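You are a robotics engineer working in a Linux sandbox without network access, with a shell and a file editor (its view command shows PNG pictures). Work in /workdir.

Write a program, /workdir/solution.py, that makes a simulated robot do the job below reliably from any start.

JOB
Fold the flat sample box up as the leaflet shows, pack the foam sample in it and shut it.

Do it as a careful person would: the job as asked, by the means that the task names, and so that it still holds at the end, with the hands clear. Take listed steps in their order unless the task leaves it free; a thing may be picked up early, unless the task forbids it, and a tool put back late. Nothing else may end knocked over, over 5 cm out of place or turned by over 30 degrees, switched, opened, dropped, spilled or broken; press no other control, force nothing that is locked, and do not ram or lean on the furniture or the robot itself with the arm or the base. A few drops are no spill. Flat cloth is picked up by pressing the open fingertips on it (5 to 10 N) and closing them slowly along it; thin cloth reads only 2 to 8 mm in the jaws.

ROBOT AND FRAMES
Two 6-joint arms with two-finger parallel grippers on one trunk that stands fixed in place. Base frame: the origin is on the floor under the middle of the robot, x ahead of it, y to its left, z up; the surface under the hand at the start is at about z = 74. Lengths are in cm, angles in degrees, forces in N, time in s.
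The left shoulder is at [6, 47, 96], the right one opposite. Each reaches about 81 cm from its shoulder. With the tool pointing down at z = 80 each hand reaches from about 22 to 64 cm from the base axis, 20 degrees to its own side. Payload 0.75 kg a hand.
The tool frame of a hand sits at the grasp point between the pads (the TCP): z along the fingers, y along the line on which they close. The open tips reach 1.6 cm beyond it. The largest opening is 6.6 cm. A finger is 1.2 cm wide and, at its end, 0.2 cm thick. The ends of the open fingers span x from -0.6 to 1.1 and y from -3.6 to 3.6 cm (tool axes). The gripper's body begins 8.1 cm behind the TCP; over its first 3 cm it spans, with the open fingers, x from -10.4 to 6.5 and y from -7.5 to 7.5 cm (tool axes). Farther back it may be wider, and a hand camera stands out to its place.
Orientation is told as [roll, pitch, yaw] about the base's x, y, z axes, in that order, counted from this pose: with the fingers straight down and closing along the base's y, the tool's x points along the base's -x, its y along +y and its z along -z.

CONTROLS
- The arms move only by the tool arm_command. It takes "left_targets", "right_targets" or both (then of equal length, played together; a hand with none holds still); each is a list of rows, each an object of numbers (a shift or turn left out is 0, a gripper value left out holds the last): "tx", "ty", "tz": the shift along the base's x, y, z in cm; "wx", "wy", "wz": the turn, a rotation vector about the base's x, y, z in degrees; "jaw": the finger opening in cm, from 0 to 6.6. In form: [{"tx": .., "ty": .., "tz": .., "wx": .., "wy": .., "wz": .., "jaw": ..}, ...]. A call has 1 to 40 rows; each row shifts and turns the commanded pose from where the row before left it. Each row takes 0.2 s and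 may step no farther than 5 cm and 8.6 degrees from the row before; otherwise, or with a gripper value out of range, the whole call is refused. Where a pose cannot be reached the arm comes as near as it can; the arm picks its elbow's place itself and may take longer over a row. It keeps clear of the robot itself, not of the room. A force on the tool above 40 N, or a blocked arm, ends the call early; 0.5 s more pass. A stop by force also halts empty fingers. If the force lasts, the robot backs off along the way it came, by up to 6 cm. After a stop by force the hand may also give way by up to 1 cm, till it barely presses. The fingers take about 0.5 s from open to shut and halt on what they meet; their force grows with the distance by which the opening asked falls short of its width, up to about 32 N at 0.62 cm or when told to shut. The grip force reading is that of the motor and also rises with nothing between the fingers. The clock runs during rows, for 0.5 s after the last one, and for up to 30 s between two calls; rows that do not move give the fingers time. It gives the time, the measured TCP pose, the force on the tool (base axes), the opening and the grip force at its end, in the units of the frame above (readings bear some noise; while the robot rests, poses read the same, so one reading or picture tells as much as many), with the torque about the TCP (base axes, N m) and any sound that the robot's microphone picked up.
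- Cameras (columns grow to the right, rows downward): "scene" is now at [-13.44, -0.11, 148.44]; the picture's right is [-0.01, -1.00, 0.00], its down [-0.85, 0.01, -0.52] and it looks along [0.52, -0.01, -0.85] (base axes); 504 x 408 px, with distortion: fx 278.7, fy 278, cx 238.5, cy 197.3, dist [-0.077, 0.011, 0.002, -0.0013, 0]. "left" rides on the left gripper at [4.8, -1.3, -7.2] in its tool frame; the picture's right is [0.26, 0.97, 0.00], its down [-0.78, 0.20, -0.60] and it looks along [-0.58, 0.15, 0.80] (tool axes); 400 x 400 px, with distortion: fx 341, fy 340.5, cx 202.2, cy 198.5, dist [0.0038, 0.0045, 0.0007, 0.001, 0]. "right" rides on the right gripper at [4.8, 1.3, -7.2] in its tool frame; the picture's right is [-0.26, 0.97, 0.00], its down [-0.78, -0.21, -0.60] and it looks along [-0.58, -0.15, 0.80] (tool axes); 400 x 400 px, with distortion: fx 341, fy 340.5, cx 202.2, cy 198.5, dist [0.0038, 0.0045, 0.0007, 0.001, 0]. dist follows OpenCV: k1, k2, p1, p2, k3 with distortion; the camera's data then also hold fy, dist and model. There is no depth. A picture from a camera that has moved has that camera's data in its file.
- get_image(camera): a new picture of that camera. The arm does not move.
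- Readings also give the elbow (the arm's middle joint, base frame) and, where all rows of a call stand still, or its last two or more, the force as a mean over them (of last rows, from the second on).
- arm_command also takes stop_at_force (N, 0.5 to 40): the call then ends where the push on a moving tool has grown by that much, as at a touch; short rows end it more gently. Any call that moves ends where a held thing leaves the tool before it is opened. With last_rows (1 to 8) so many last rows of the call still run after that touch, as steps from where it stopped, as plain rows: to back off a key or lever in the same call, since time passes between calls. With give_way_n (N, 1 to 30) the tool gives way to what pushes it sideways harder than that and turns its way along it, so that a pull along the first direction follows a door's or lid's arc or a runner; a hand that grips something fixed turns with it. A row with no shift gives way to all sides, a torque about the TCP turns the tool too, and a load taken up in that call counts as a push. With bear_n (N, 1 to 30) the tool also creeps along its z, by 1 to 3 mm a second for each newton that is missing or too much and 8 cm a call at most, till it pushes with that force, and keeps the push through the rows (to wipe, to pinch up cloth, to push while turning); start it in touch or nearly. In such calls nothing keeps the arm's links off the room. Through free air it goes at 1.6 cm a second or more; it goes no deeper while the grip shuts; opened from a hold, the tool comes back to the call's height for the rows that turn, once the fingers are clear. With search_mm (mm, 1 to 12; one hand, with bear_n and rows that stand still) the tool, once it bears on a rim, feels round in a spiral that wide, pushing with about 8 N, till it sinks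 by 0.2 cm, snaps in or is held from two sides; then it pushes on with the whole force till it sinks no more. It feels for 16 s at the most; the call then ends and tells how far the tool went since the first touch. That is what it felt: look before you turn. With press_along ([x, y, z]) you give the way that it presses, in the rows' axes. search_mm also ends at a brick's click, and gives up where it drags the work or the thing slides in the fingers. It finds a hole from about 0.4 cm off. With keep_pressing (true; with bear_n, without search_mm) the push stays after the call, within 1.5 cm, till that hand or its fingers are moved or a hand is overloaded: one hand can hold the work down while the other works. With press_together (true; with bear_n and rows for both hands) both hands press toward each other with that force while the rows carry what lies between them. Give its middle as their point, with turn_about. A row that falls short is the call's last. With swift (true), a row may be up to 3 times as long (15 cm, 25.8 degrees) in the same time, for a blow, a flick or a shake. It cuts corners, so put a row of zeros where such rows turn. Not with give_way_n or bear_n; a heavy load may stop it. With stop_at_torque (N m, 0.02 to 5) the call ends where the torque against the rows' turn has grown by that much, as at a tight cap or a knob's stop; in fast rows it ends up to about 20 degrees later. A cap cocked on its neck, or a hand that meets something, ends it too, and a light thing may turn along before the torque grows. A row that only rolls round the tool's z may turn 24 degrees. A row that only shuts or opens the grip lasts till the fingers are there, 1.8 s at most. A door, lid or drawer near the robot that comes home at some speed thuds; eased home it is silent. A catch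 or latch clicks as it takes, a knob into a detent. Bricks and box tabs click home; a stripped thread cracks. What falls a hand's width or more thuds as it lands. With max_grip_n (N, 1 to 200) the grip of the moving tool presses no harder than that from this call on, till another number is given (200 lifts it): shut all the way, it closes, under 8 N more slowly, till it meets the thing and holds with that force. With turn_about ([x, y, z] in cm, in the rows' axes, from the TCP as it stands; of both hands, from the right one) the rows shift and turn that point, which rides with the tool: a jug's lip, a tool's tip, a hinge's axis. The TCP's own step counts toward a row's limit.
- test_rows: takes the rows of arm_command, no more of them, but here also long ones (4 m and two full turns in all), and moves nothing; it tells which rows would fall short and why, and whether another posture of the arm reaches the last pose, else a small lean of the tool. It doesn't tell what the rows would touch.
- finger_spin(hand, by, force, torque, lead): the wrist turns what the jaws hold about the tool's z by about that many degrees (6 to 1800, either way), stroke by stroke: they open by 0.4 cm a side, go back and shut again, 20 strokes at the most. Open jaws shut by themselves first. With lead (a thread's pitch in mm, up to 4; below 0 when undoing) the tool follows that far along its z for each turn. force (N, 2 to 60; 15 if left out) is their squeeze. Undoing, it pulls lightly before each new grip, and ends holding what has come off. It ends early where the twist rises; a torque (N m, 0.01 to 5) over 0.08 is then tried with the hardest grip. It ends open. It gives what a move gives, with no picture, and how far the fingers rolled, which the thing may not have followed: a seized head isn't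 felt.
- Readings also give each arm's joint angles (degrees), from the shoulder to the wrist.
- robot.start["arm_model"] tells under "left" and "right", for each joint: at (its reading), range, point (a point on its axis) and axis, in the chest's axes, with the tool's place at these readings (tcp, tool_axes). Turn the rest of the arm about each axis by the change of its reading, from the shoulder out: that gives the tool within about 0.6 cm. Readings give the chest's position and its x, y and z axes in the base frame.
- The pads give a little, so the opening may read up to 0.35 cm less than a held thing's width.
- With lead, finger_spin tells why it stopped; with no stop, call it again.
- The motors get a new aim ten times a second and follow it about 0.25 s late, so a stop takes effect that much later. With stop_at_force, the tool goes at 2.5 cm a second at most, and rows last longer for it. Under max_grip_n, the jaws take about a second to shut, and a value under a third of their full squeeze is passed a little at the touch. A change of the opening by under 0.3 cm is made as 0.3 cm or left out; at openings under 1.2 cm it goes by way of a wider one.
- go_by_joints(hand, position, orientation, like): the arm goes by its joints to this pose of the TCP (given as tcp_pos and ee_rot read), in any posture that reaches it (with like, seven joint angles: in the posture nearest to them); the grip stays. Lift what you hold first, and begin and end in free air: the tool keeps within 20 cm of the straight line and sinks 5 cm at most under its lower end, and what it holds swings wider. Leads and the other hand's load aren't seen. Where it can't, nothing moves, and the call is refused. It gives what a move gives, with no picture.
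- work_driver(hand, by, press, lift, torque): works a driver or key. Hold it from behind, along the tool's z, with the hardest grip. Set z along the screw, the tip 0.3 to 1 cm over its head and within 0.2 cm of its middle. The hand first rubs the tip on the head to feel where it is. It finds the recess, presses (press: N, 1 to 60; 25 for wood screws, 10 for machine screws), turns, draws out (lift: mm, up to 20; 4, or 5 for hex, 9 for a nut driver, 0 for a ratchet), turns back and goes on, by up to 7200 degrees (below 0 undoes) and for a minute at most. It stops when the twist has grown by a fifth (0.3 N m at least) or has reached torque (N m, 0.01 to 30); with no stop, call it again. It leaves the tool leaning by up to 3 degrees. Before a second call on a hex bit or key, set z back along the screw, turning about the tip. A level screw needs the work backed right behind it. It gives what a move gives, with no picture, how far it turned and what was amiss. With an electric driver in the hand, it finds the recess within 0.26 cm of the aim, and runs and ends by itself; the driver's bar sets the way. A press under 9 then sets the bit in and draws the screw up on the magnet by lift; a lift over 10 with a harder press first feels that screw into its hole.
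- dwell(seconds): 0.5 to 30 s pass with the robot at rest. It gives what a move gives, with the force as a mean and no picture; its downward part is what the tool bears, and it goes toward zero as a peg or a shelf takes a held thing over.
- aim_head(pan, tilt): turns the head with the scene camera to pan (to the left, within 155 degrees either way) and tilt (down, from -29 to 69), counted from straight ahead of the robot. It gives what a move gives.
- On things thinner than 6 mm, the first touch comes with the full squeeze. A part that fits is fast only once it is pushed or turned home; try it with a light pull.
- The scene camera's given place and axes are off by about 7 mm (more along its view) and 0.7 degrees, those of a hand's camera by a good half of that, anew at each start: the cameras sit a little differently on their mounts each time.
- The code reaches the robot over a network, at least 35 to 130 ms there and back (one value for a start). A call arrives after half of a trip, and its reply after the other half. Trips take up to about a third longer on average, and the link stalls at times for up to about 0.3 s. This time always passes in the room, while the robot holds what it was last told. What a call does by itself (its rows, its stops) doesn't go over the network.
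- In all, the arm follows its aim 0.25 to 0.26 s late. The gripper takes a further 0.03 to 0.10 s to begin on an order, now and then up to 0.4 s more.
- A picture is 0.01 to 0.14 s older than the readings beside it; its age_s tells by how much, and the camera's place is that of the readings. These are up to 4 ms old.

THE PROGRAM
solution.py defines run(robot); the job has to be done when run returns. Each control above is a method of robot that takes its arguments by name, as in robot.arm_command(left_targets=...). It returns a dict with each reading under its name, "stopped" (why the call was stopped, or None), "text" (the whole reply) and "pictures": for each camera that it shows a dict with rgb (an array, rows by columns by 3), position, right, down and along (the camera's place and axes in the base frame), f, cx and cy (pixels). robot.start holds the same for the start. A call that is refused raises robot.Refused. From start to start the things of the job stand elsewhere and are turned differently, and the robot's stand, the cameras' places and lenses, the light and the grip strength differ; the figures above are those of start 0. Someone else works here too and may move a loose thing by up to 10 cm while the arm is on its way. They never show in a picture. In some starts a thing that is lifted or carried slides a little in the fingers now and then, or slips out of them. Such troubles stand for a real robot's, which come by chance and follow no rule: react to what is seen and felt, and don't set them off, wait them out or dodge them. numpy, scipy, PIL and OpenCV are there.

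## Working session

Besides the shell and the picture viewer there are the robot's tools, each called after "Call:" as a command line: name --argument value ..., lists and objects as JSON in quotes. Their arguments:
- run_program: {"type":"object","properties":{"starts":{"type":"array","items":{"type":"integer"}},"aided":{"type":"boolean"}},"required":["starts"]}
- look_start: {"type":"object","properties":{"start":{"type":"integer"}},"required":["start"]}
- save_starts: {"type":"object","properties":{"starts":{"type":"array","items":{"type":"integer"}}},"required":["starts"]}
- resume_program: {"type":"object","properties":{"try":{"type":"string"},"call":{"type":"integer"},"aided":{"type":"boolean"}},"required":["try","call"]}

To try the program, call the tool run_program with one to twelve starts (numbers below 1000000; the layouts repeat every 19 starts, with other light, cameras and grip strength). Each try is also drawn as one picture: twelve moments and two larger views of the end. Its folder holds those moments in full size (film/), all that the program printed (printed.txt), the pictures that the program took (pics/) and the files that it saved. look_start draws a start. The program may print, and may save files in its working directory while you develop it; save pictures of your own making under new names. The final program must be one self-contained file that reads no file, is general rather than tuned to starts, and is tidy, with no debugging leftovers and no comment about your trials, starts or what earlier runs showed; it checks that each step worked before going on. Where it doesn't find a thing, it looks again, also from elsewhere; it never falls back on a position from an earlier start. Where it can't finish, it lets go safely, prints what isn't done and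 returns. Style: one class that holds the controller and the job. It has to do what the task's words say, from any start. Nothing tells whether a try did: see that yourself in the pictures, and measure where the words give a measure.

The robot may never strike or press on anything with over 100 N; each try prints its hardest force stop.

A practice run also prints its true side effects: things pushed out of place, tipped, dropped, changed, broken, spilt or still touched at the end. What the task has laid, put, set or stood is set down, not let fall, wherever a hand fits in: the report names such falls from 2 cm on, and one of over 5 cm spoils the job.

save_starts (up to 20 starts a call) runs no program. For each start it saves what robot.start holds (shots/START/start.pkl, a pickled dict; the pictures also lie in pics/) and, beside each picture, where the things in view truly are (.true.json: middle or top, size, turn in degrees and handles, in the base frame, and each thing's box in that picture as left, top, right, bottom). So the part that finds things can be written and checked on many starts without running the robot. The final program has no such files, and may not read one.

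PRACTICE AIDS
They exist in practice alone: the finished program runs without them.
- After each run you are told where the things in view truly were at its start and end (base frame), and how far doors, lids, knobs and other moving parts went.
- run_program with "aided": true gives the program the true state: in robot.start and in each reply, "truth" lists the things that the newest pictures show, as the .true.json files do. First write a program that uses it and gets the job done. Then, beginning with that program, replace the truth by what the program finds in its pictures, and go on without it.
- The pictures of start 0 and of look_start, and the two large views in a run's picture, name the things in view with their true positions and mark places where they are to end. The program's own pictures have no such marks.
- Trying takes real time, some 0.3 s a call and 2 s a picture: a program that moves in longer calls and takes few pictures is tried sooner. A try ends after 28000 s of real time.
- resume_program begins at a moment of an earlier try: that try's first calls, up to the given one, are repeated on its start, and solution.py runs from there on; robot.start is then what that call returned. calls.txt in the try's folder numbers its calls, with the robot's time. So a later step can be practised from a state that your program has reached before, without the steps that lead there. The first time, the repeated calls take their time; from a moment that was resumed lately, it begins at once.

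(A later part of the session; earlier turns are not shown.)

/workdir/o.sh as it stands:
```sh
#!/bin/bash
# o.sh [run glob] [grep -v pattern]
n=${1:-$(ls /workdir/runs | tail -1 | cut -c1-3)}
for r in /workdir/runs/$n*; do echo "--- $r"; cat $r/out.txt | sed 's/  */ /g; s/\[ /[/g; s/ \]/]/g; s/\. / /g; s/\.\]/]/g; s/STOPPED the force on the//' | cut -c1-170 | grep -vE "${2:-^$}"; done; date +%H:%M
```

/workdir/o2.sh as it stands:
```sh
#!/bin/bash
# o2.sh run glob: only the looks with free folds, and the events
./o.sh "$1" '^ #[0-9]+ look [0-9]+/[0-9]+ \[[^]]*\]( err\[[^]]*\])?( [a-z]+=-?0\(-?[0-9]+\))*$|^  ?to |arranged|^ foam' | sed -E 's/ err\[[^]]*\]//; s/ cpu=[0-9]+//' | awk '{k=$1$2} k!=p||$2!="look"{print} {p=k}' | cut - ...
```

Call:
run_program --starts '[39,50,41,43]' --aided true

```text
start 39: the program ran to its end; ended at 1071 s after 442 calls; force stops 0; side effects: none; picture: runs/084_start39/film.png
truly, at the start (base frame, cm): flat sample box middle [40.9, 18.4, 74.1], turned 31.0 degrees; foam sample middle [46.0, -14.0, 75.7], turned -79.0 degrees; flat sample box inside top [40.9, 18.5, 74.2], turned 31.0 degrees; flat sample box left front ear middle [36.6, 2.1, 74.1], turned to -0.0 degrees (shut 90.0, open 0.0); flat sample box back wall middle [34.9, 28.3, 74.1], turned to -0.0 degrees (shut 90.0, open 0.0); flat sample box left back ear middle [24.6, 21.9, 74.1], turned to 0.0 degrees (shut 90.0, open 0.0); flat sample box left side middle [30.5, 12.1, 74.1], turned to 0.0 degrees (shut 90.0, open 0.0); flat sample box lid middle [29.1, 37.9, 74.1], turned to -0.0 degrees (shut 90.0, open 0.0); flat sample box right back ear middle [45.4, 34.5, 74.1], turned to 0.0 degrees (shut 90.0, open 0.0); flat sample box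 inner wall middle [49.8, 3.7, 74.1], turned to -0.0 degrees (shut 90.0, open 0.0); flat sample box left lid wing middle [19.2, 32.3, 74.1], turned to 0.0 degrees (shut 90.0, open 0.0); flat sample box wall top middle [48.4, 6.1, 74.1], turned to -0.0 degrees (shut 90.0, open 0.0); flat sample box right side middle [51.4, 24.7, 74.1], turned to 0.0 degrees (shut 90.0, open 0.0); flat sample box front wall middle [46.9, 8.5, 74.1], turned to -0.0 degrees (shut 90.0, open 0.0); flat sample box right lid wing middle [38.6, 44.1, 74.1], turned to 0.0 degrees (shut 90.0, open 0.0); flat sample box lid flap middle [23.5, 47.1, 74.1], turned to 0.0 degrees (shut 90.0, open 0.0)
truly, at the end (base frame, cm): flat sample box middle [35.9, 0.8, 74.1], turned 4.0 degrees; flat sample box wall top middle [36.5, -7.9, 79.3], turned to 93.0 degrees (shut 90.0, open 0.0); flat sample box right back ear middle [42.0, 10.0, 76.7], turned to 89.5 degrees (shut 90.0, open 0.0); flat sample box front wall middle [36.6, -8.1, 76.7], turned to 89.5 degrees (shut 90.0, open 0.0); flat sample box inner wall middle [36.5, -7.6, 76.7], turned to 86.2 degrees (shut 90.0, open 0.0); flat sample box right front ear middle [43.2, -7.4, 76.7], turned to 89.6 degrees (shut 90.0, open 0.0)
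truly, parts that move: flat sample box left front ear turns from 90 (shut) to 0 (open) degrees: -0 at the start, -25.1 to 155 on the way, 89.6 at the end; flat sample box back wall turns from 90 (shut) to 0 (open) degrees: -0 at the start, -6.8 to 79.2 on the way, 76.5 at the end; flat sample box left back ear turns from 90 (shut) to 0 (open) degrees: 0 at the start, -25 to 158.1 on the way, 88.9 at the end; flat sample box left side turns from 90 (shut) to 0 (open) degrees: 0 at the start, -0.1 to 148.2 on the way, 89.5 at the end; flat sample box lid turns from 90 (shut) to 0 (open) degrees: -0 at the start, -4.8 to 94.3 on the way, 94.2 at the end; flat sample box right back ear turns from 90 (shut) to 0 (open) degrees: 0 at the start, -27.7 to 155.9 on the way, 89.5 at the end; flat sample box inner wall turns from 90 (shut) to 0 (open) degrees: -0 at the start, -0 to 106.6 on the way, 86.2 at the end; flat sample box left lid wing turns from 90 (shut) to 0 (open) degrees: 0 at the start, 0 to 157.3 on the way, 91.8 at the end
The box is folded, packed and shut.

start 50: the program ran to its end; ended at 1227 s after 532 calls; force stops 0; side effects: none; picture: runs/084_start50/film.png
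truly, at the start (base frame, cm): flat sample box middle [29.6, 12.5, 74.1], turned -10.0 degrees; foam sample middle [33.2, -11.8, 75.8], turned -87.0 degrees; flat sample box inside top [29.6, 12.6, 74.2], turned -10.0 degrees; flat sample box inner wall middle [26.6, -4.4, 74.1], turned to -0.0 degrees (shut 90.0, open 0.0); flat sample box wall top middle [27.1, -1.7, 74.1], turned to -0.0 degrees (shut 90.0, open 0.0); flat sample box right front ear middle [39.5, -1.1, 74.1], turned to -0.0 degrees (shut 90.0, open 0.0); flat sample box front wall middle [27.6, 1.1, 74.1], turned to -0.0 degrees (shut 90.0, open 0.0); flat sample box back wall middle [31.6, 23.9, 74.1], turned to -0.0 degrees (shut 90.0, open 0.0); flat sample box right side middle [41.6, 10.4, 74.1], turned to 0.0 degrees (shut 90.0, open 0.0); flat sample box right back ear middle [43.6, 21.7, 74.1], turned to 0.0 degrees (shut 90.0, open 0.0); flat sample box lid middle [33.6, 34.9, 74.1], turned to 0.0 degrees (shut 90.0, open 0.0); flat sample box right lid wing middle [44.8, 33.3, 74.1], turned to 0.0 degrees (shut 90.0, open 0.0); leaflet for the sample box middle [60.9, 13.1, 87.3], turned -88.0 degrees; flat sample box left lid wing middle [22.5, 37.3, 74.1], turned to 0.0 degrees (shut 90.0, open 0.0); flat sample box lid flap middle [35.5, 45.6, 74.1], turned to 0.0 degrees (shut 90.0, open 0.0)
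truly, at the end (base frame, cm): flat sample box middle [35.9, 0.7, 74.1], turned 3.0 degrees; foam sample middle [36.2, 1.0, 75.9], turned -177.0 degrees; flat sample box inside top [35.9, 0.8, 74.2], turned 3.0 degrees; flat sample box wall top middle [36.4, -8.0, 79.3], turned to 88.9 degrees (shut 90.0, open 0.0); flat sample box back wall middle [35.3, 9.7, 76.7], turned to 87.9 degrees (shut 90.0, open 0.0); flat sample box left front ear middle [29.7, -8.4, 76.7], turned to 89.6 degrees (shut 90.0, open 0.0); flat sample box front wall middle [36.4, -8.3, 76.7], turned to 89.5 degrees (shut 90.0, open 0.0); flat sample box inner wall middle [36.3, -7.8, 76.8], turned to 90.3 degrees (shut 90.0, open 0.0); flat sample box right back ear middle [42.2, 9.8, 76.7], turned to 89.5 degrees (shut 90.0, open 0.0); yellow t-shirt middle [25.9, -73.9, 77.5], its own corners (two of the hem, then the upper outer ends) [[17.9, -73.4, 74.2], [25.6, -71.5, 74.1], [27.7, -83.9, 74.1], [19.9, -66.7, 74.3]], the middle of its top edge [35.2, -79.1, 74.2], 18% lying open; flat sample box right front ear middle [43.1, -7.6, 76.7], turned to 89.6 degrees (shut 90.0, open 0.0)
truly, parts that move: flat sample box inner wall turns from 90 (shut) to 0 (open) degrees: -0 at the start, -0 to 108.7 on the way, 90.3 at the end; flat sample box wall top turns from 90 (shut) to 0 (open) degrees: -0 at the start, -0 to 102.1 on the way, 88.9 at the end; flat sample box right front ear turns from 90 (shut) to 0 (open) degrees: -0 at the start, -13.3 to 154.6 on the way, 89.6 at the end; flat sample box front wall turns from 90 (shut) to 0 (open) degrees: -0 at the start, -0 to 90.5 on the way, 89.5 at the end; flat sample box back wall turns from 90 (shut) to 0 (open) degrees: -0 at the start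, -7.8 to 90.4 on the way, 87.9 at the end; flat sample box right side turns from 90 (shut) to 0 (open) degrees: 0 at the start, 0 to 144.3 on the way, 89.5 at the end; flat sample box right back ear turns from 90 (shut) to 0 (open) degrees: 0 at the start, -13.3 to 155.9 on the way, 89.5 at the end; flat sample box lid turns from 90 (shut) to 0 (open) degrees: 0 at the start, -5.8 to 94 on the way, 94 at the end
The box is folded, packed and shut.

start 41: the program ran to its end; ended at 1374 s after 623 calls; force stops 0; side effects: none; picture: runs/084_start41/film.png
truly, at the start (base frame, cm): flat sample box middle [32.1, 6.4, 74.1], turned 14.0 degrees; foam sample middle [33.4, -19.2, 75.7], turned -160.0 degrees; flat sample box inside top [32.1, 6.5, 74.2], turned 14.0 degrees; flat sample box back wall middle [29.4, 17.6, 74.1], turned to -0.0 degrees (shut 90.0, open 0.0); flat sample box right back ear middle [41.2, 20.4, 74.1], turned to 0.0 degrees (shut 90.0, open 0.0); flat sample box inner wall middle [36.1, -10.3, 74.1], turned to -0.0 degrees (shut 90.0, open 0.0); flat sample box wall top middle [35.5, -7.6, 74.1], turned to -0.0 degrees (shut 90.0, open 0.0); flat sample box right side middle [44.0, 9.2, 74.1], turned to 0.0 degrees (shut 90.0, open 0.0); flat sample box front wall middle [34.8, -4.9, 74.1], turned to -0.0 degrees (shut 90.0, open 0.0); flat sample box lid middle [26.7, 28.5, 74.1], turned to 0.0 degrees (shut 90.0, open 0.0); flat sample box left front ear middle [23.0, -7.8, 74.1], turned to -0.0 degrees (shut 90.0, open 0.0); flat sample box left side middle [20.2, 3.5, 74.1], turned to 0.0 degrees (shut 90.0, open 0.0); flat sample box right lid wing middle [37.6, 31.5, 74.1], turned to 0.0 degrees (shut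 90.0, open 0.0); leaflet for the sample box middle [59.8, 8.3, 87.3], turned -92.0 degrees; flat sample box right front ear middle [46.7, -2.1, 74.1], turned to -0.0 degrees (shut 90.0, open 0.0); flat sample box lid flap middle [24.2, 39.0, 74.1], turned to 0.0 degrees (shut 90.0, open 0.0)
truly, at the end (base frame, cm): flat sample box middle [36.1, 1.1, 74.1], turned 5.0 degrees; flat sample box back wall middle [35.4, 10.1, 76.7], turned to 88.6 degrees (shut 90.0, open 0.0); flat sample box wall top middle [36.9, -7.6, 79.3], turned to 87.5 degrees (shut 90.0, open 0.0); flat sample box right back ear middle [42.2, 10.3, 76.7], turned to 90.7 degrees (shut 90.0, open 0.0); flat sample box inner wall middle [36.8, -7.3, 76.8], turned to 91.7 degrees (shut 90.0, open 0.0); flat sample box lid flap middle [36.8, -7.0, 76.5], turned to 86.6 degrees (shut 90.0, open 0.0)
truly, parts that move: flat sample box back wall turns from 90 (shut) to 0 (open) degrees: -0 at the start, -7.1 to 90.5 on the way, 88.6 at the end; flat sample box right back ear turns from 90 (shut) to 0 (open) degrees: 0 at the start, -3.9 to 155.9 on the way, 90.7 at the end; flat sample box inner wall turns from 90 (shut) to 0 (open) degrees: -0 at the start, -0.1 to 106.4 on the way, 91.7 at the end; flat sample box wall top turns from 90 (shut) to 0 (open) degrees: -0 at the start, -0.1 to 98.4 on the way, 87.5 at the end; flat sample box right side turns from 90 (shut) to 0 (open) degrees: 0 at the start, 0 to 139.6 on the way, 89.5 at the end; flat sample box front wall turns from 90 (shut) to 0 (open) degrees: -0 at the start, -0 to 90.5 on the way, 89.5 at the end; flat sample box lid turns from 90 (shut) to 0 (open) degrees: 0 at the start, -5.2 to 93.4 on the way, 93.4 at the end; flat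 sample box left front ear turns from 90 (shut) to 0 (open) degrees: -0 at the start, -10 to 155.4 on the way, 89.6 at the end
While raising the sides: there is no room to work.
The box is folded, packed and shut.

start 43: the program ran to its end; ended at 225 s after 105 calls; force stops 4, the hardest at 45 N; side effects: none; picture: runs/084_start43/film.png
truly, at the start (base frame, cm): flat sample box middle [32.0, 28.4, 74.1], turned -6.0 degrees; foam sample middle [38.2, -4.1, 75.7], turned 107.0 degrees; flat sample box inside top [32.0, 28.6, 74.2], turned -6.0 degrees; flat sample box inner wall middle [30.3, 11.3, 74.1], turned to -0.0 degrees (shut 90.0, open 0.0); flat sample box lid middle [34.3, 51.1, 74.1], turned to 0.0 degrees (shut 90.0, open 0.0); flat sample box wall top middle [30.6, 14.1, 74.1], turned to -0.0 degrees (shut 90.0, open 0.0); flat sample box back wall middle [33.2, 40.0, 74.1], turned to -0.0 degrees (shut 90.0, open 0.0); flat sample box front wall middle [30.9, 16.9, 74.1], turned to -0.0 degrees (shut 90.0, open 0.0); flat sample box left lid wing middle [23.1, 52.6, 74.1], turned to 0.0 degrees (shut 90.0, open 0.0); flat sample box right lid wing middle [45.6, 50.4, 74.1], turned to 0.0 degrees (shut 90.0, open 0.0); flat sample box left back ear middle [21.1, 41.1, 74.1], turned to 0.0 degrees (shut 90.0, open 0.0); flat sample box lid flap middle [35.4, 61.8, 74.1], turned to 0.0 degrees (shut 90.0, open 0.0); flat sample box right back ear middle [45.3, 38.7, 74.1], turned to 0.0 degrees (shut 90.0, open 0.0); flat sample box right front ear middle [43.0, 15.6, 74.1], turned to -0.0 degrees (shut 90.0, open 0.0); flat sample box left side middle [19.9, 29.7, 74.1], turned to 0.0 degrees (shut 90.0, open 0.0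); flat sample box right side middle [44.2, 27.2, 74.1], turned to 0.0 degrees (shut 90.0, open 0.0)
truly, at the end (base frame, cm): flat sample box middle [32.1, 27.2, 74.1], turned -6.0 degrees; foam sample middle [29.2, -28.9, 75.7], turned -179.0 degrees; flat sample box inside top [32.1, 27.3, 74.2], turned -6.0 degrees; flat sample box back wall middle [33.3, 38.7, 74.1], turned to 0.0 degrees (shut 90.0, open 0.0); flat sample box lid middle [34.4, 49.9, 74.1], turned to -0.0 degrees (shut 90.0, open 0.0); flat sample box left back ear middle [21.2, 39.9, 74.1], turned to 0.5 degrees (shut 90.0, open 0.0); flat sample box left lid wing middle [23.2, 51.4, 74.1], turned to 0.1 degrees (shut 90.0, open 0.0); flat sample box right back ear middle [45.4, 37.4, 74.1], turned to 0.3 degrees (shut 90.0, open 0.0); flat sample box left side middle [19.9, 28.5, 74.1], turned to 0.4 degrees (shut 90.0, open 0.0); flat sample box right lid wing middle [45.7, 49.1, 74.1], turned to 0.0 degrees (shut 90.0, open 0.0); flat sample box right side middle [44.2, 26.0, 74.1], turned to 0.4 degrees (shut 90.0, open 0.0); flat sample box lid flap middle [35.5, 60.6, 74.1], turned to 0.0 degrees (shut 90.0, open 0.0); leaflet for the sample box middle [61.3, 31.2, 87.3], turned -95.0 degrees; yellow t-shirt middle [25.9, -68.9, 77.5], its own corners (two of the hem, then the upper outer ends) [[17.9, -68.4, 74.2], [25.6, -66.5, 74.1], [27.7, -78.9, 74.1], [19.9, -61.7, 74.3]], the middle of its top edge [35.2, -74.1, 74.2], 18% lying open; flat sample box front wall middle [30.9, 15.7, 74.1], turned to 0.2 degrees (shut 90.0, open 0.0); flat sample box left front ear middle [18.8, 16.9, 74.1], turned to 0.2 degrees (shut 90.0, open 0.0)
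truly, parts that move: flat sample box inner wall turns from 90 (shut) to 0 (open) degrees: -0 at the start, -0 to -0 on the way, -0 at the end; flat sample box lid turns from 90 (shut) to 0 (open) degrees: 0 at the start, -0.1 to 0 on the way, -0 at the end; flat sample box wall top turns from 90 (shut) to 0 (open) degrees: -0 at the start, -0.1 to -0 on the way, -0.1 at the end; flat sample box back wall turns from 90 (shut) to 0 (open) degrees: -0 at the start, -0 to 0.1 on the way, 0 at the end; flat sample box front wall turns from 90 (shut) to 0 (open) degrees: -0 at the start, -0 to 0.2 on the way, 0.2 at the end; flat sample box left lid wing turns from 90 (shut) to 0 (open) degrees: 0 at the start, 0 to 0.1 on the way, 0.1 at the end; flat sample box right lid wing turns from 90 (shut) to 0 (open) degrees: 0 at the start, 0 to 0 on the way, 0 at the end; flat sample box left back ear turns from 90 (shut) to 0 (open) degrees: 0 at the start, 0 to 0.5 on the way, 0.5 at the end
While raising the sides: a move ended early: stopped in row 2 (left hand): the force on the tool passed its limit at 45 N (the readings are from after the stop); the commanded pose is now the measured one.
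While raising the sides: a move ended early: stopped in row 1 (left hand): the force on the tool passed its limit at 40 N (the readings are from after the stop); the commanded pose is now the measured one.
While raising the sides: a move ended early: stopped in row 3 (left hand): the force on the tool passed its limit at 40 N (the readings are from after the stop); the commanded pose is now the measured one.
While raising the sides: a move ended early: stopped in row 5 (left hand): the force on the tool passed its limit at 40 N (the readings are from after the stop); the commanded pose is now the measured one.
```

```bash
cd /workdir && ./o2.sh '084_start43' ; ./o2.sh '084_start39'
```

```text
--- /workdir/runs/084_start43
== get_ready call 0 t=0
 sightings [7, 7] cost 41 [1 -5.3 5.3 -1.8 -1.4 -2.8] [-0.6 0 -0.2 1 0.1 3.2] table [41.5 26.5 3.5] leaflet [52.5 33.5 -5.5]
== raise_sides call 42 t=114
 carry foam [38.3 -4 -72.8]
 drag to [31.9 0 -6]
 #68 STOPPED stopped in row 2 (left hand): the force on the tool passed its limit at 45 N (the readings are from after the stop); 
 LET GO <run_path>.Stuck: a move ended early: stopped in row 2 (left hand): the force on the tool passed its limit at 45 N (the re
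== raise_sides2 call 70 t=166
 drag to [31.9 0 -6]
 #79 STOPPED stopped in row 1 (left hand): the force on the tool passed its limit at 40 N (the readings are from after the stop); 
 LET GO <run_path>.Stuck: a move ended early: stopped in row 1 (left hand): the force on the tool passed its limit at 40 N (the re
== raise_sides3 call 81 t=186
 drag to [31.9 0 -6]
 #91 STOPPED stopped in row 3 (left hand): the force on the tool passed its limit at 40 N (the readings are from after the stop); 
 LET GO <run_path>.Stuck: a move ended early: stopped in row 3 (left hand): the force on the tool passed its limit at 40 N (the re
== raise_sides4 call 93 t=206
 drag to [31.9 0 -5.9]
 #103 STOPPED stopped in row 5 (left hand): the force on the tool passed its limit at 40 N (the readings are from after the stop);
 LET GO <run_path>.Stuck: a move ended early: stopped in row 5 (left hand): the force on the tool passed its limit at 40 N (the re
== raise_sides5 call 105 t=225
end 105 224.6
#105 final [32.1 27.3 -5.9] 
05:24
--- /workdir/runs/084_start39
== get_ready call 0 t=0
 sightings [7, 7] cost 42 [0.1 -0.3 0.8 -2.2 -0.7 -0.7] [0.5 0.2 -0.2 0.2 -1.7 -0.9] table [53 17 0.5] leaflet [61.5 27.5 1.5]
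== raise_sides call 41 t=109
 carry foam [46.2 -13.1 101.2]
 drag to [36.2 2.5 31.6]
 #81 look 150/11 [37.6 4.9 29.2] fs=15(14)
 #89 look 281/3 [37.5 4.8 29.1] fs=78(80) ffe=1 fbe=3(-0)
 drag to [40 2.5 11]
 #100 look 356/3 [40.7 2.5 10.7] fs=79 ffe=3 fbe=4(-0)
 #123 look 373/5 [41.8 3.2 10.2] fs=76 ffe=2 fbe=4(-0) ns=15 nw=11(12)
 drag to [35.6 2.5 11]
 #135 look 285/4 [36.2 2.8 10.8] fs=77 ffe=-1 fbe=3(-0) ns=17 nw=11(12)
 #154 look 273/12 [36.2 2.8 10.7] fs=85 ffe=-10 fbe=-6(-12) ns=17 nw=11(12)
 drag to [41.9 2.2 3]
 #167 look 361/16 [42.1 2.4 2.6] fs=84 ffe=-11 fbe=-9(-12) ns=15 nw=11(12)
 #184 look 421/12 [42.5 2.2 2.9] fs=86 ffe=-11 fbe=-9(-12) ns=87 nfe=-6(-10) nbe=-8(-10) nw=10(12)
== fold_ears call 184 t=446
 #185 look 418/12 [42.5 2.2 2.9] ffe=-10 fbe=-10(-12) nfe=-7(-10) nbe=-8(-10)
 #201 look 430/15 [42.4 2.3 2.5] ffe=-11 fbe=-9(-12) nfe=-6(-10) nbe=94
 #220 look 440/15 [42.6 2.3 1.6] ffe=-10 fbe=-10(-12) nfe=91 nbe=94
 drag to [36.2 2.2 3]
 #229 look 414/8 [36.2 2.3 2.7] ffe=-10(-12) fbe=-6(-12) nfe=90 nbe=94
 #251 look 414/10 [36.2 2.3 2.6] ffe=-11(-12) fbe=88(88) nfe=90 nbe=94
 drag to [36.2 1 0]
 #262 look 415/7 [36.5 1.1 -0.2] ffe=-9(-12) fbe=87(88) nfe=91 nbe=94
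 #281 look 422/1 [36.7 1 0] ffe=87(87) fbe=87(88) nfe=91 nbe=94(89)
== fold_front call 281 t=693
 #282 look 422/1 [36.6 1 -0.1] front=3(0) inner=-5(-0)
 #300 look 319/8 [36.7 0.9 0.4] front=45(44) inner=-1(1)
 #310 look 248/12 [36.8 1 1.3] top=90(74) inner=90(106)
 #318 heard click, click
 #323 look 444/1 [36.8 1.1 1] front=89(90) inner=87(85)
== prepare_lid call 323 t=770
 #324 look 443/1 [36.7 1 1.2] back=3(-0) lid=-3(0) flap=-1(0) fw=0(0) nw=9(12)
 drag to [36.1 2.2 3.2]
 #335 look 440/0 [36.1 2.4 3.6] back=4(-0) lid=-3(0) flap=-2(0) fw=-1(0) nw=9(12)
 #359 look 356/19 [36 2.5 4.2] back=33(29) lid=28(33) flap=5(2) fw=1(0) nw=12(11)
 #370 look 414/8 [35.9 2.6 4.5] back=29(27) lid=32(33) flap=-2(-4) fw=90(91) nw=13(11)
 #381 look 383/10 [36 2.4 5.2] back=32(29) lid=30(34) flap=-3(-4) fw=91(91) nw=95(92)
 #389 look 403/7 [35.9 2.7 4.8] back=12(12) lid=22(22) flap=68(67) fw=89(91) nw=95(92)
== pack_foam call 392 t=953
 #393 look 601/1 [35.9 2.6 4.2] back=8(12) lid=26(22)
 carry foam [58.8 -25.6 90]
 #413 look 606/1 [35.9 2.6 4.1] back=8(12) lid=27(22)
== shut_lid call 413 t=992
 #414 look 603/0 [35.9 2.6 4.4] back=6(12) lid=29(22) flap=63(67)
 #423 look 417/21 [36 2.7 4.4] back=78 lid=41(41) flap=64(67)
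 #425 look 229/13 [36 2.7 4.6] back=90 lid=63(62) flap=60(67)
 #434 look 237/34 [36.2 1.8 4.6] back=85 lid=88(85)
 #442 look 360/0 [36.1 1.2 5] back=85 lid=98 flap=65
end 442 1070.4
#442 final front=90 top=93 inner=86 ffe=90 fbe=90
05:24
```

```bash
cd /workdir && cat o.sh o2.sh t.sh; ./t.sh 084_start43 40 110
```

```text
#!/bin/bash
# o.sh [run glob] [grep -v pattern]
n=${1:-$(ls /workdir/runs | tail -1 | cut -c1-3)}
for r in /workdir/runs/$n*; do echo "--- $r"; cat $r/out.txt | sed 's/  */ /g; s/\[ /[/g; s/ \]/]/g; s/\. / /g; s/\.\]/]/g; s/STOPPED the force on the//' | cut -c1-170 | grep -vE "${2:-^$}"; done; date +%H:%M
#!/bin/bash
# o2.sh run glob: only the looks with free folds, and the events
./o.sh "$1" '^ #[0-9]+ look [0-9]+/[0-9]+ \[[^]]*\]( err\[[^]]*\])?( [a-z]+=-?0\(-?[0-9]+\))*$|^  ?to |arranged|^ foam' | sed -E 's/ err\[[^]]*\]//; s/ cpu=[0-9]+//' | awk '{k=$1$2} k!=p||$2!="look"{print} {p=k}' | cut -c1-130
#!/bin/bash
# t.sh run from to [sed delete pattern]
awk -F'[# ]' -v a=$2 -v b=$3 '$2>=a && $2<=b' /workdir/runs/$1*/trace.txt | sed 's/  */ /g; s/\[ /[/g; s/ \]/]/g; s/\. / /g; s/\.\]/]/g; s/<[a-z_<>]*:[0-9]*//; s/-0\([] ]\)/0\1/g' | sed -E "s/ (${4:-zzz})=-?[0-9]+//g"
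#41 travel:450 r:[5.6 -68.4 28.6] miss[-0.1 0.1 -0.2] j6.6 [32 28.6 -5.7] 
#44 travel:450 r:[8.7 -32 7.5] miss[0.4 0.1 0.5] j6.6 [32 28.6 -5.7] 
#47 reach:1409 r:[9.3 -31.5 4.4] miss[-0.1 -0.2 -0.2] j6.6 [32 28.6 -5.7] 
#48 settle:365 r:[9.1 -31.7 4] miss[0 0 0.2] j6.6 [32 28.6 -5.7] 
#49 settle:365 r:[9.3 -31.8 4.1] miss[-0.1 0 0.1] j6.6 [32 28.6 -5.7] 
#50 settle:365 r:[9.2 -31.8 4.4] miss[-0.1 0 -0.2] j6.6 [32 28.6 -5.7] 
#51 reach:1409 r:[8.9 -32.1 0.7] miss[0.3 0.3 -0.1] j6.6 [32 28.6 -5.7] 
#52 reach:1409 r:[9.3 -31.4 0.8] miss[-0.2 -0.4 -0.2] j5.32 [32 28.6 -5.7] 
#54 carry_foam:1426 r:[9.2 -31.8 2.1] miss[0 0.1 0] j3.98 [32 28.6 -5.7] 
#55 carry_foam:1429 r:[2.4 -57.7 2.2] miss[0.1 0 -0.1] j3.98 [32 28.6 -5.7] 
#56 reach:1409 r:[2.5 -57.9 0.5] miss[0 0.2 0.1] j4.03 [32 28.6 -5.7] 
#57 settle:365 r:[2.4 -57.6 0.5] miss[0 -0.1 0.1] j3.98 [32 28.6 -5.7] 
#58 reach:1409 r:[2.7 -57.5 0.7] miss[-0.2 -0.2 -0.1] j6.58 [32 28.6 -5.7] 
#59 reach:1409 r:[2.6 -57.5 9.1] miss[-0.1 -0.2 -0.1] j6.58 [32 28.6 -5.7] 
#60 travel:450 r:[5.2 -68.6 28.3] miss[0.2 0.1 0.1] j6.58 [32 28.6 -5.7] 
#62 travel:450 l:[-0.1 2.9 6.3] miss[0.2 1.1 1.6] j6.6 [32 28.6 -5.7] 
#64 hold:1149 l:[-0.3 3.3 0.4] miss[0.4 0.6 0.7] j6.6 [32 28.6 -5.7] 
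#65 settle:365 l:[-0.4 3.3 0.3] miss[0.5 0.6 0.7] j6.6 [32.1 28.6 -5.6] 
#66 settle:365 l:[-0.2 3.3 0.4] miss[0.3 0.6 0.6] j6.6 [32.1 28.6 -5.7] 
#67 settle:365 l:[-0.1 3.4 0.5] miss[0.2 0.6 0.6] j6.6 [32.1 28.6 -5.7] 
#68 hold:1152 l:[-0.1 3.3 0.4] miss[0.2 0.7 -0.3] j6.6 [32.1 28.5 -5.7] 
#69 let_go:1843 l:[-0.1 1.7 8] miss[-0.1 0.1 -0.3] j6.6 [32 28.6 -5.7] 
#70 travel:450 l:[-2.1 11.9 30.1] miss[-1 -0.7 -1.7] j6.6 [32 28.6 -5.7] 
#72 travel:450 l:[-0.2 3.4 8.3] miss[0.3 0.5 -0.4] j6.6 [32 28.6 -5.7] 
#74 hold:1149 l:[-0.8 4.3 0.7] miss[0.7 -0.4 0.4] j6.6 [32 28.6 -5.7] 
#75 settle:365 l:[0 4 0.9] miss[0 0 0.2] j6.6 [32 28.6 -5.7] 
#76 settle:365 l:[0.2 3.9 1.1] miss[-0.2 0.1 0] j6.6 [32 28.6 -5.7] 
#77 settle:365 l:[0.1 3.9 1] miss[-0.1 0.1 0] j6.6 [32 28.6 -5.7] 
#78 hold:1152 l:[-0.2 4.1 0.4] miss[0.2 -0.2 -0.3] j6.6 [32 28.6 -5.7] 
#79 hold:1154 l:[-0.2 4.1 0.3] miss[0.2 -0.2 -0.3] j6.6 [32 28.6 -5.7] 
#80 let_go:1843 l:[-0.1 2.5 8] miss[-0.1 0.1 -0.4] j6.6 [32 28.6 -5.7] 
#81 travel:450 l:[-2 11.8 30] miss[-1 -0.6 -1.6] j6.6 [32 28.6 -5.7] 
#83 travel:450 l:[-0.4 3.4 8] miss[0.4 0.6 -0.2] j6.6 [32 28.6 -5.7] 
#85 hold:1149 l:[-0.5 4.2 0.6] miss[0.4 -0.3 0.4] j6.6 [32 28.6 -5.7] 
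#86 settle:365 l:[0 3.7 1.4] miss[0 0.3 -0.4] j6.6 [32 28.6 -5.7] 
#87 settle:365 l:[0 3.8 1.2] miss[0 0.2 -0.2] j6.6 [32 28.6 -5.7] 
#88 settle:365 l:[-0.1 4.2 0.9] miss[0.1 -0.2 0.1] j6.6 [32 28.6 -5.7] 
#89 hold:1152 l:[0 4.1 0.3] miss[0 -0.1 -0.3] j6.53 [32.1 28.6 -5.6] 
#90 hold:1154 l:[0.1 4.1 0.3] miss[-0.1 -0.1 -0.3] j6.53 [32.1 28.6 -5.7] 
#91 drag:1329 l:[0.2 3.8 0.4] miss[-0.8 -28.4 -0.3] j6.54 [32.2 28.3 -5.7] 
#92 let_go:1843 l:[0.1 2.1 7.9] miss[0.1 0.1 -0.3] j6.6 [32.2 28.3 -5.7] 
#93 travel:450 l:[-2.2 12.3 30.1] miss[-1 -1.1 -1.7] j6.6 [32.2 28.3 -5.7] 
#95 travel:450 l:[-0.6 3.9 7.3] miss[0.6 0 0.6] j6.6 [32.2 28.3 -5.7] 
#97 hold:1149 l:[0 4.2 0.9] miss[0 -0.2 0.1] j6.6 [32.2 28.3 -5.7] 
#98 settle:365 l:[0 4 1.3] miss[0 0 -0.2] j6.6 [32.2 28.3 -5.7] 
#99 settle:365 l:[0.3 3.9 1.1] miss[-0.2 0.2 -0.1] j6.6 [32.2 28.3 -5.7] 
#100 settle:365 l:[0.1 3.8 1] miss[0 0.2 0.1] j6.6 [32.2 28.3 -5.7] 
#101 hold:1152 l:[0.1 4 0.4] miss[-0.1 0 -0.3] j6.6 [32.2 28.3 -5.7] 
#102 hold:1154 l:[0.1 4 0.4] miss[-0.1 0 -0.3] j6.6 [32.2 28.3 -5.7] 
#103 drag:1329 l:[0.1 2.8 0.3] miss[-0.8 -27.1 -0.3] j6.58 [32.2 27.3 -6] 
#104 let_go:1843 l:[1.2 1.5 7.8] miss[-0.2 0 -0.2] j6.6 [32.1 27.3 -5.9] 
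#105 travel:450 l:[-2.8 12.2 29.9] miss[-0.5 -0.7 -1.5] j6.6 [32.1 27.3 -5.9] 
```

View /workdir/runs/084_start39/film.png

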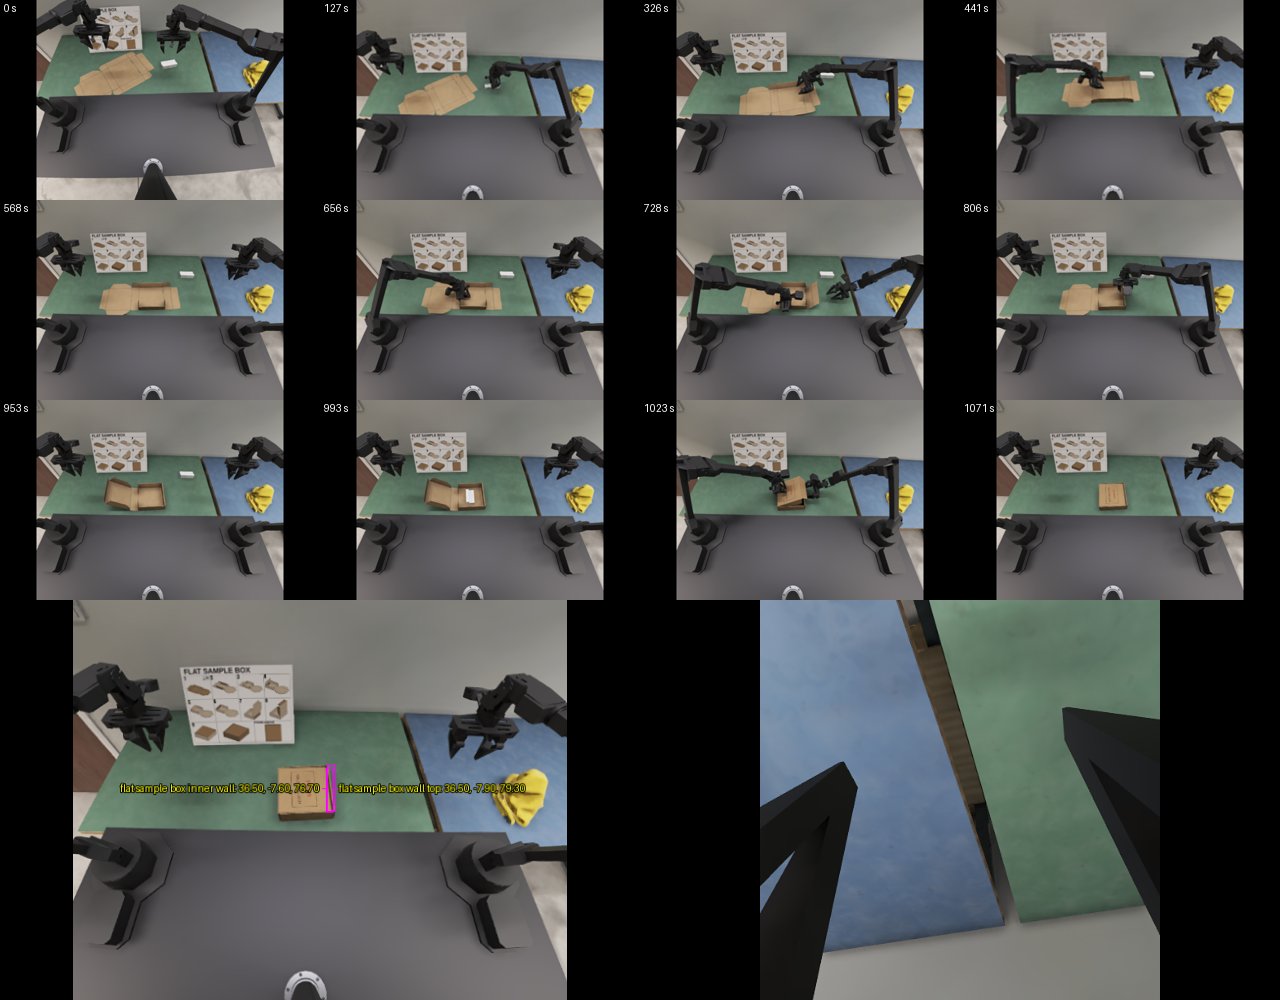

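```bash
cd /workdir && ./t.sh 084_start39 336 360 'fs|ns|ffe|nfe|front|top|inner'; ./t.sh 084_start39 414 442 'fs|ns|ffe|nfe|front|top|inner'; grep -n -A14 -E '^(62|64|67|68|77|78|79|89|90|91|102|103) ' runs/084_start43/texts.txt | grep -E 'left_force|arm_command|left_joint' | cut -c1-150
```

```text
#336 travel:450 r:[-0.1 -8.9 7.7] miss[0 0.1 0.3] j4.03 [35.9 1.8 3.1] fbe=88 nw=12
#338 pinch:1160 r:[-0.3 -9.2 0.9] miss[0.3 0.4 0.5] j4.03 [35.9 1.8 3.1] fbe=88 nw=12
#339 settle:365 r:[0 -8.9 1.1] miss[0 0.1 0.3] j4.03 [35.9 1.8 3.1] fbe=88 nw=12
#340 settle:365 r:[0.1 -8.8 1.3] miss[-0.1 0 0.1] j4.03 [35.9 1.8 3.1] fbe=88 nw=12
#341 pinch:1162 r:[0.1 -8.8 1.4] miss[-0.1 0 0] j0.53 [35.9 1.9 3.1] fbe=88 nw=12
#342 travel:450 l:[6 12.8 8.4] miss[0 -0.3 0.6] j0.0 [35.9 1.9 3.1] fbe=88 nw=12
#343 raise_back:1715 l:[-6 12.3 8.9] miss[0 0.2 0.1] j0.0 [35.9 1.9 3.1] fbe=88 nw=12
#344 travel:450 l:[0 34.6 7.9] miss[-0.1 0.2 -0.3] j6.6 [35.9 1.9 3.1] fbe=88 nw=12
#345 raise_back:1721 l:[-0.1 34.7 3.1] miss[0.1 0 0.2] j6.6 [35.9 1.9 3.1] fbe=88 nw=12
#346 settle:365 l:[0.1 34.8 3.3] miss[-0.1 0 -0.1] j6.6 [35.9 1.9 3.1] fbe=88 nw=12
#347 settle:365 l:[-0.1 34.7 3.2] miss[0.1 0 0.1] j6.6 [35.9 1.9 3.1] fbe=88 nw=11
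#348 settle:365 l:[0.1 34.8 3.4] miss[-0.1 -0.1 -0.1] j6.6 [35.9 1.9 3.1] fbe=88 nw=11
#349 raise_back:1723 r:[0 -9.3 1.3] miss[0 0.2 0.1] j0.53 [35.7 1.5 3.5] tilt 14 back=-7 lid=-5 fbe=88 nw=11
#350 raise_back:1724 l:[0.2 30.2 3.4] miss[-0.2 0 -0.1] j6.6 [35.8 1.4 3.3] tilt 14 back=-6 lid=-5 fbe=88 nw=11
#351 raise_back:1725 r:[0.1 -8.9 1.3] miss[-0.1 0.1 0.1] j0.53 [35.9 1.9 3.2] back=4 lid=4 fbe=88 nw=11
#352 raise_back:1726 l:[-0.1 32.1 4] miss[0.1 0 -0.1] j3.04 [35.8 1.9 3.4] back=6 lid=5 flap=1 fbe=88 nw=11
#353 raise_back:1727 l:[-0.1 32.1 3.7] miss[0.1 0 0.2] j0.09 [35.8 2 3.2] back=3 lid=6 flap=30 fbe=88 nw=11
#354 raise_back:1728 l:[0.3 7.2 23.9] miss[-0.3 -0.2 -0.1] j0.09 [36 2 2.8] tilt 1 back=74 lid=24 flap=-3 fbe=89 nw=11
#356 raise_back:1730 l:[0.1 10.4 21.1] miss[-0.1 -0.1 -0.3] j0.09 [35.9 2 3.2] back=30 lid=70 flap=-4 fbe=88 nw=11
#358 raise_back:1734 l:[-0.2 20.4 26.1] miss[0.1 0.1 0] j3.97 [35.8 2 3.6] back=29 lid=33 flap=2 fbe=88 nw=11
#360 travel:450 l:[15.6 23.7 22] miss[0.1 -0.1 0.1] j3.47 [35.8 2 3.5] back=29 lid=33 flap=2 fbe=88 nw=11
#415 travel:450 r:[0.3 -8.1 9.5] miss[-0.3 -0.1 0.1] j6.6 [35.7 2.2 3.9] back=12 lid=22 flap=67 fbe=88 fw=91 nw=92
#417 hold:1149 r:[0.1 -8.2 6.6] miss[-0.1 0 0] j6.6 [35.7 2.2 3.9] back=12 lid=22 flap=67 fbe=88 fw=91 nw=92
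#418 hold:1152 r:[0 -8.1 5.9] miss[0 -0.1 -0.3] j6.6 [35.7 2.2 3.9] back=12 lid=22 flap=67 fbe=88 fw=91 nw=92
#419 hold:1154 r:[0.1 -7.9 5.7] miss[-0.1 -0.3 -0.1] j6.6 [35.7 2.2 3.9] back=12 lid=22 flap=67 fbe=88 fw=91 nw=92
#420 travel:450 l:[0.2 31.6 12.2] miss[-0.2 -0.3 0.3] j2.98 [35.7 2.2 3.9] back=12 lid=22 flap=67 fbe=88 fw=91 nw=92
#421 put_wings_in:1805 l:[0.4 10 4.8] miss[-0.4 0.5 -1] j2.98 [35.7 2.2 4] back=79 lid=41 flap=67 fbe=89 fw=91 nw=92
#422 put_wings_in:1805 l:[-0.3 9.9 3.2] miss[0.3 -0.3 0.9] j2.98 [35.7 2.2 4] back=76 lid=41 flap=67 fbe=89 fw=91 nw=92
#424 put_wings_in:1808 l:[0.4 2.6 8.7] miss[-0.4 0 -0.1] j2.98 [35.8 2.2 4] lid=62 flap=67 fbe=90 nw=92
#426 put_wings_in:1814 r:[0 -16.2 9.8] miss[0 0 -0.2] j6.6 [35.8 1.6 4.1] lid=65 flap=67 fbe=90 nw=92
#427 travel:450 r:[0.1 -6.4 15.2] miss[-0.1 0.2 0.1] j5.7 [35.9 1.5 4.2] lid=67 flap=67 fbe=89 nw=92
#428 tuck_flap:1819 r:[0 -6.6 10.8] miss[0 0 0] j5.7 [35.9 1.6 4.5] lid=70 flap=70 fbe=89 nw=92
#429 tuck_flap:1820 l:[0.2 9 4.4] miss[-0.2 0.2 -0.3] j2.98 [35.9 1.6 4.5] lid=70 flap=70 fbe=89 nw=92
#430 tuck_flap:1821 r:[0.2 -5.8 9.9] miss[-0.2 0.3 -0.2] j3.47 [36.1 1.9 4.6] lid=73 flap=116 fbe=89 nw=92
#431 tuck_flap:1822 r:[-0.1 -6.1 7] miss[0.1 0 0.2] j3.5 [35.9 1.9 4.2] lid=81 flap=119 fbe=90 nw=92
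#432 tuck_flap:1823 r:[-0.1 -6.7 6.6] miss[0.1 -0.1 0] j3.53 [35.8 1.9 4.2] lid=85 flap=103 fbe=90 nw=92
#433 tuck_flap:1824 r:[-0.1 -8.2 6.3] miss[0.1 -0.1 -0.1] j6.6 [35.8 1.5 4.2] lid=85 flap=92 fbe=90 nw=92
#435 tuck_flap:1829 l:[0 14.2 4.2] miss[0 0.1 -0.1] j2.98 [35.8 1.5 4.5] lid=85 fbe=90 nw=92
#436 shut_lid:1789 r:[0 -8.5 3.8] miss[0 0.1 0.1] j6.6 [35.9 1 4.5] lid=94 fbe=90 nw=92
#438 lift_off:1168 r:[-0.1 -8.4 10.8] miss[0.1 0 0] j6.6 [35.9 0.9 4.1] lid=94 fbe=90 nw=92
#439 travel:450 l:[-2.3 37.5 27.9] miss[-0.1 -0.4 -0.4] j2.98 [35.9 0.9 4.1] lid=94 fbe=90 nw=92
#440 travel:450 l:[-2.5 38.5 28.4] miss[0 0 0] j2.98 [35.9 0.9 4.1] lid=94 fbe=90 nw=92
#441 travel:450 r:[-8.9 -41.3 28.5] miss[0.2 0 -0.1] j6.6 fbe=90
822:62 arm_command clock: 153.3
825-left_force: [3.2, -1.1, 4.3]
829-left_joint angles: [37.2, 14.4, 0.0, 123.6, -14.1, 52.2, 136.0]
844:64 arm_command clock: 155.2
847-left_force: [-1.7, -2.6, 23.3]
851-left_joint angles: [37.1, 23.8, 0.0, 125.4, -18.0, 41.7, 141.3]
907:67 arm_command clock: 157.6
910-left_force: [6.2, -5.5, -5.1]
914-left_joint angles: [36.8, 23.7, 0.0, 125.2, -18.0, 41.8, 140.8]
928:68 arm_command clock: 158.9
931-left_force: [-0.8, -0.9, 7.8]
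935-left_joint angles: [37.0, 23.7, 0.0, 125.5, -18.5, 41.1, 140.7]
1085:77 arm_command clock: 176.5
1088-left_force: [7.5, -5.8, -5.3]
1092-left_joint angles: [35.6, 22.7, 0.0, 125.2, -17.6, 42.9, 139.0]
1107:78 arm_command clock: 177.5
1110-left_force: [-2.8, 0.5, 25.2]
1114-left_joint angles: [35.9, 23.5, 0.0, 126.1, -18.8, 41.3, 140.7]
1129:79 arm_command clock: 178.7
1132-left_force: [-0.8, 0.1, 7.5]
1136-left_joint angles: [35.9, 23.6, 0.0, 126.0, -18.7, 41.5, 140.6]
1308:89 arm_command clock: 197.0
1311-left_force: [-11.2, 6.1, 24.6]
1315-left_joint angles: [35.6, 24.0, 0.0, 125.2, -18.5, 42.1, 140.0]
1330:90 arm_command clock: 197.8
1333-left_force: [-7.5, 3.6, 32.9]
1337-left_joint angles: [35.7, 24.0, 0.0, 125.2, -18.8, 42.0, 140.3]
1352:91 arm_command clock: 199.0
1355-left_force: [-0.2, -3.0, 6.2]
1359-left_joint angles: [36.2, 24.5, 0.0, 124.2, -18.7, 43.1, 140.8]
1553:102 arm_command clock: 217.4
1556-left_force: [-1.0, 2.4, 27.5]
1560-left_joint angles: [32.6, 27.4, 0.0, 118.3, -7.8, 49.3, -17.1]
1575:103 arm_command clock: 218.9
1578-left_force: [4.0, -5.5, 4.6]
1582-left_joint angles: [34.7, 28.6, 0.0, 116.2, -7.8, 51.5, -16.3]
```

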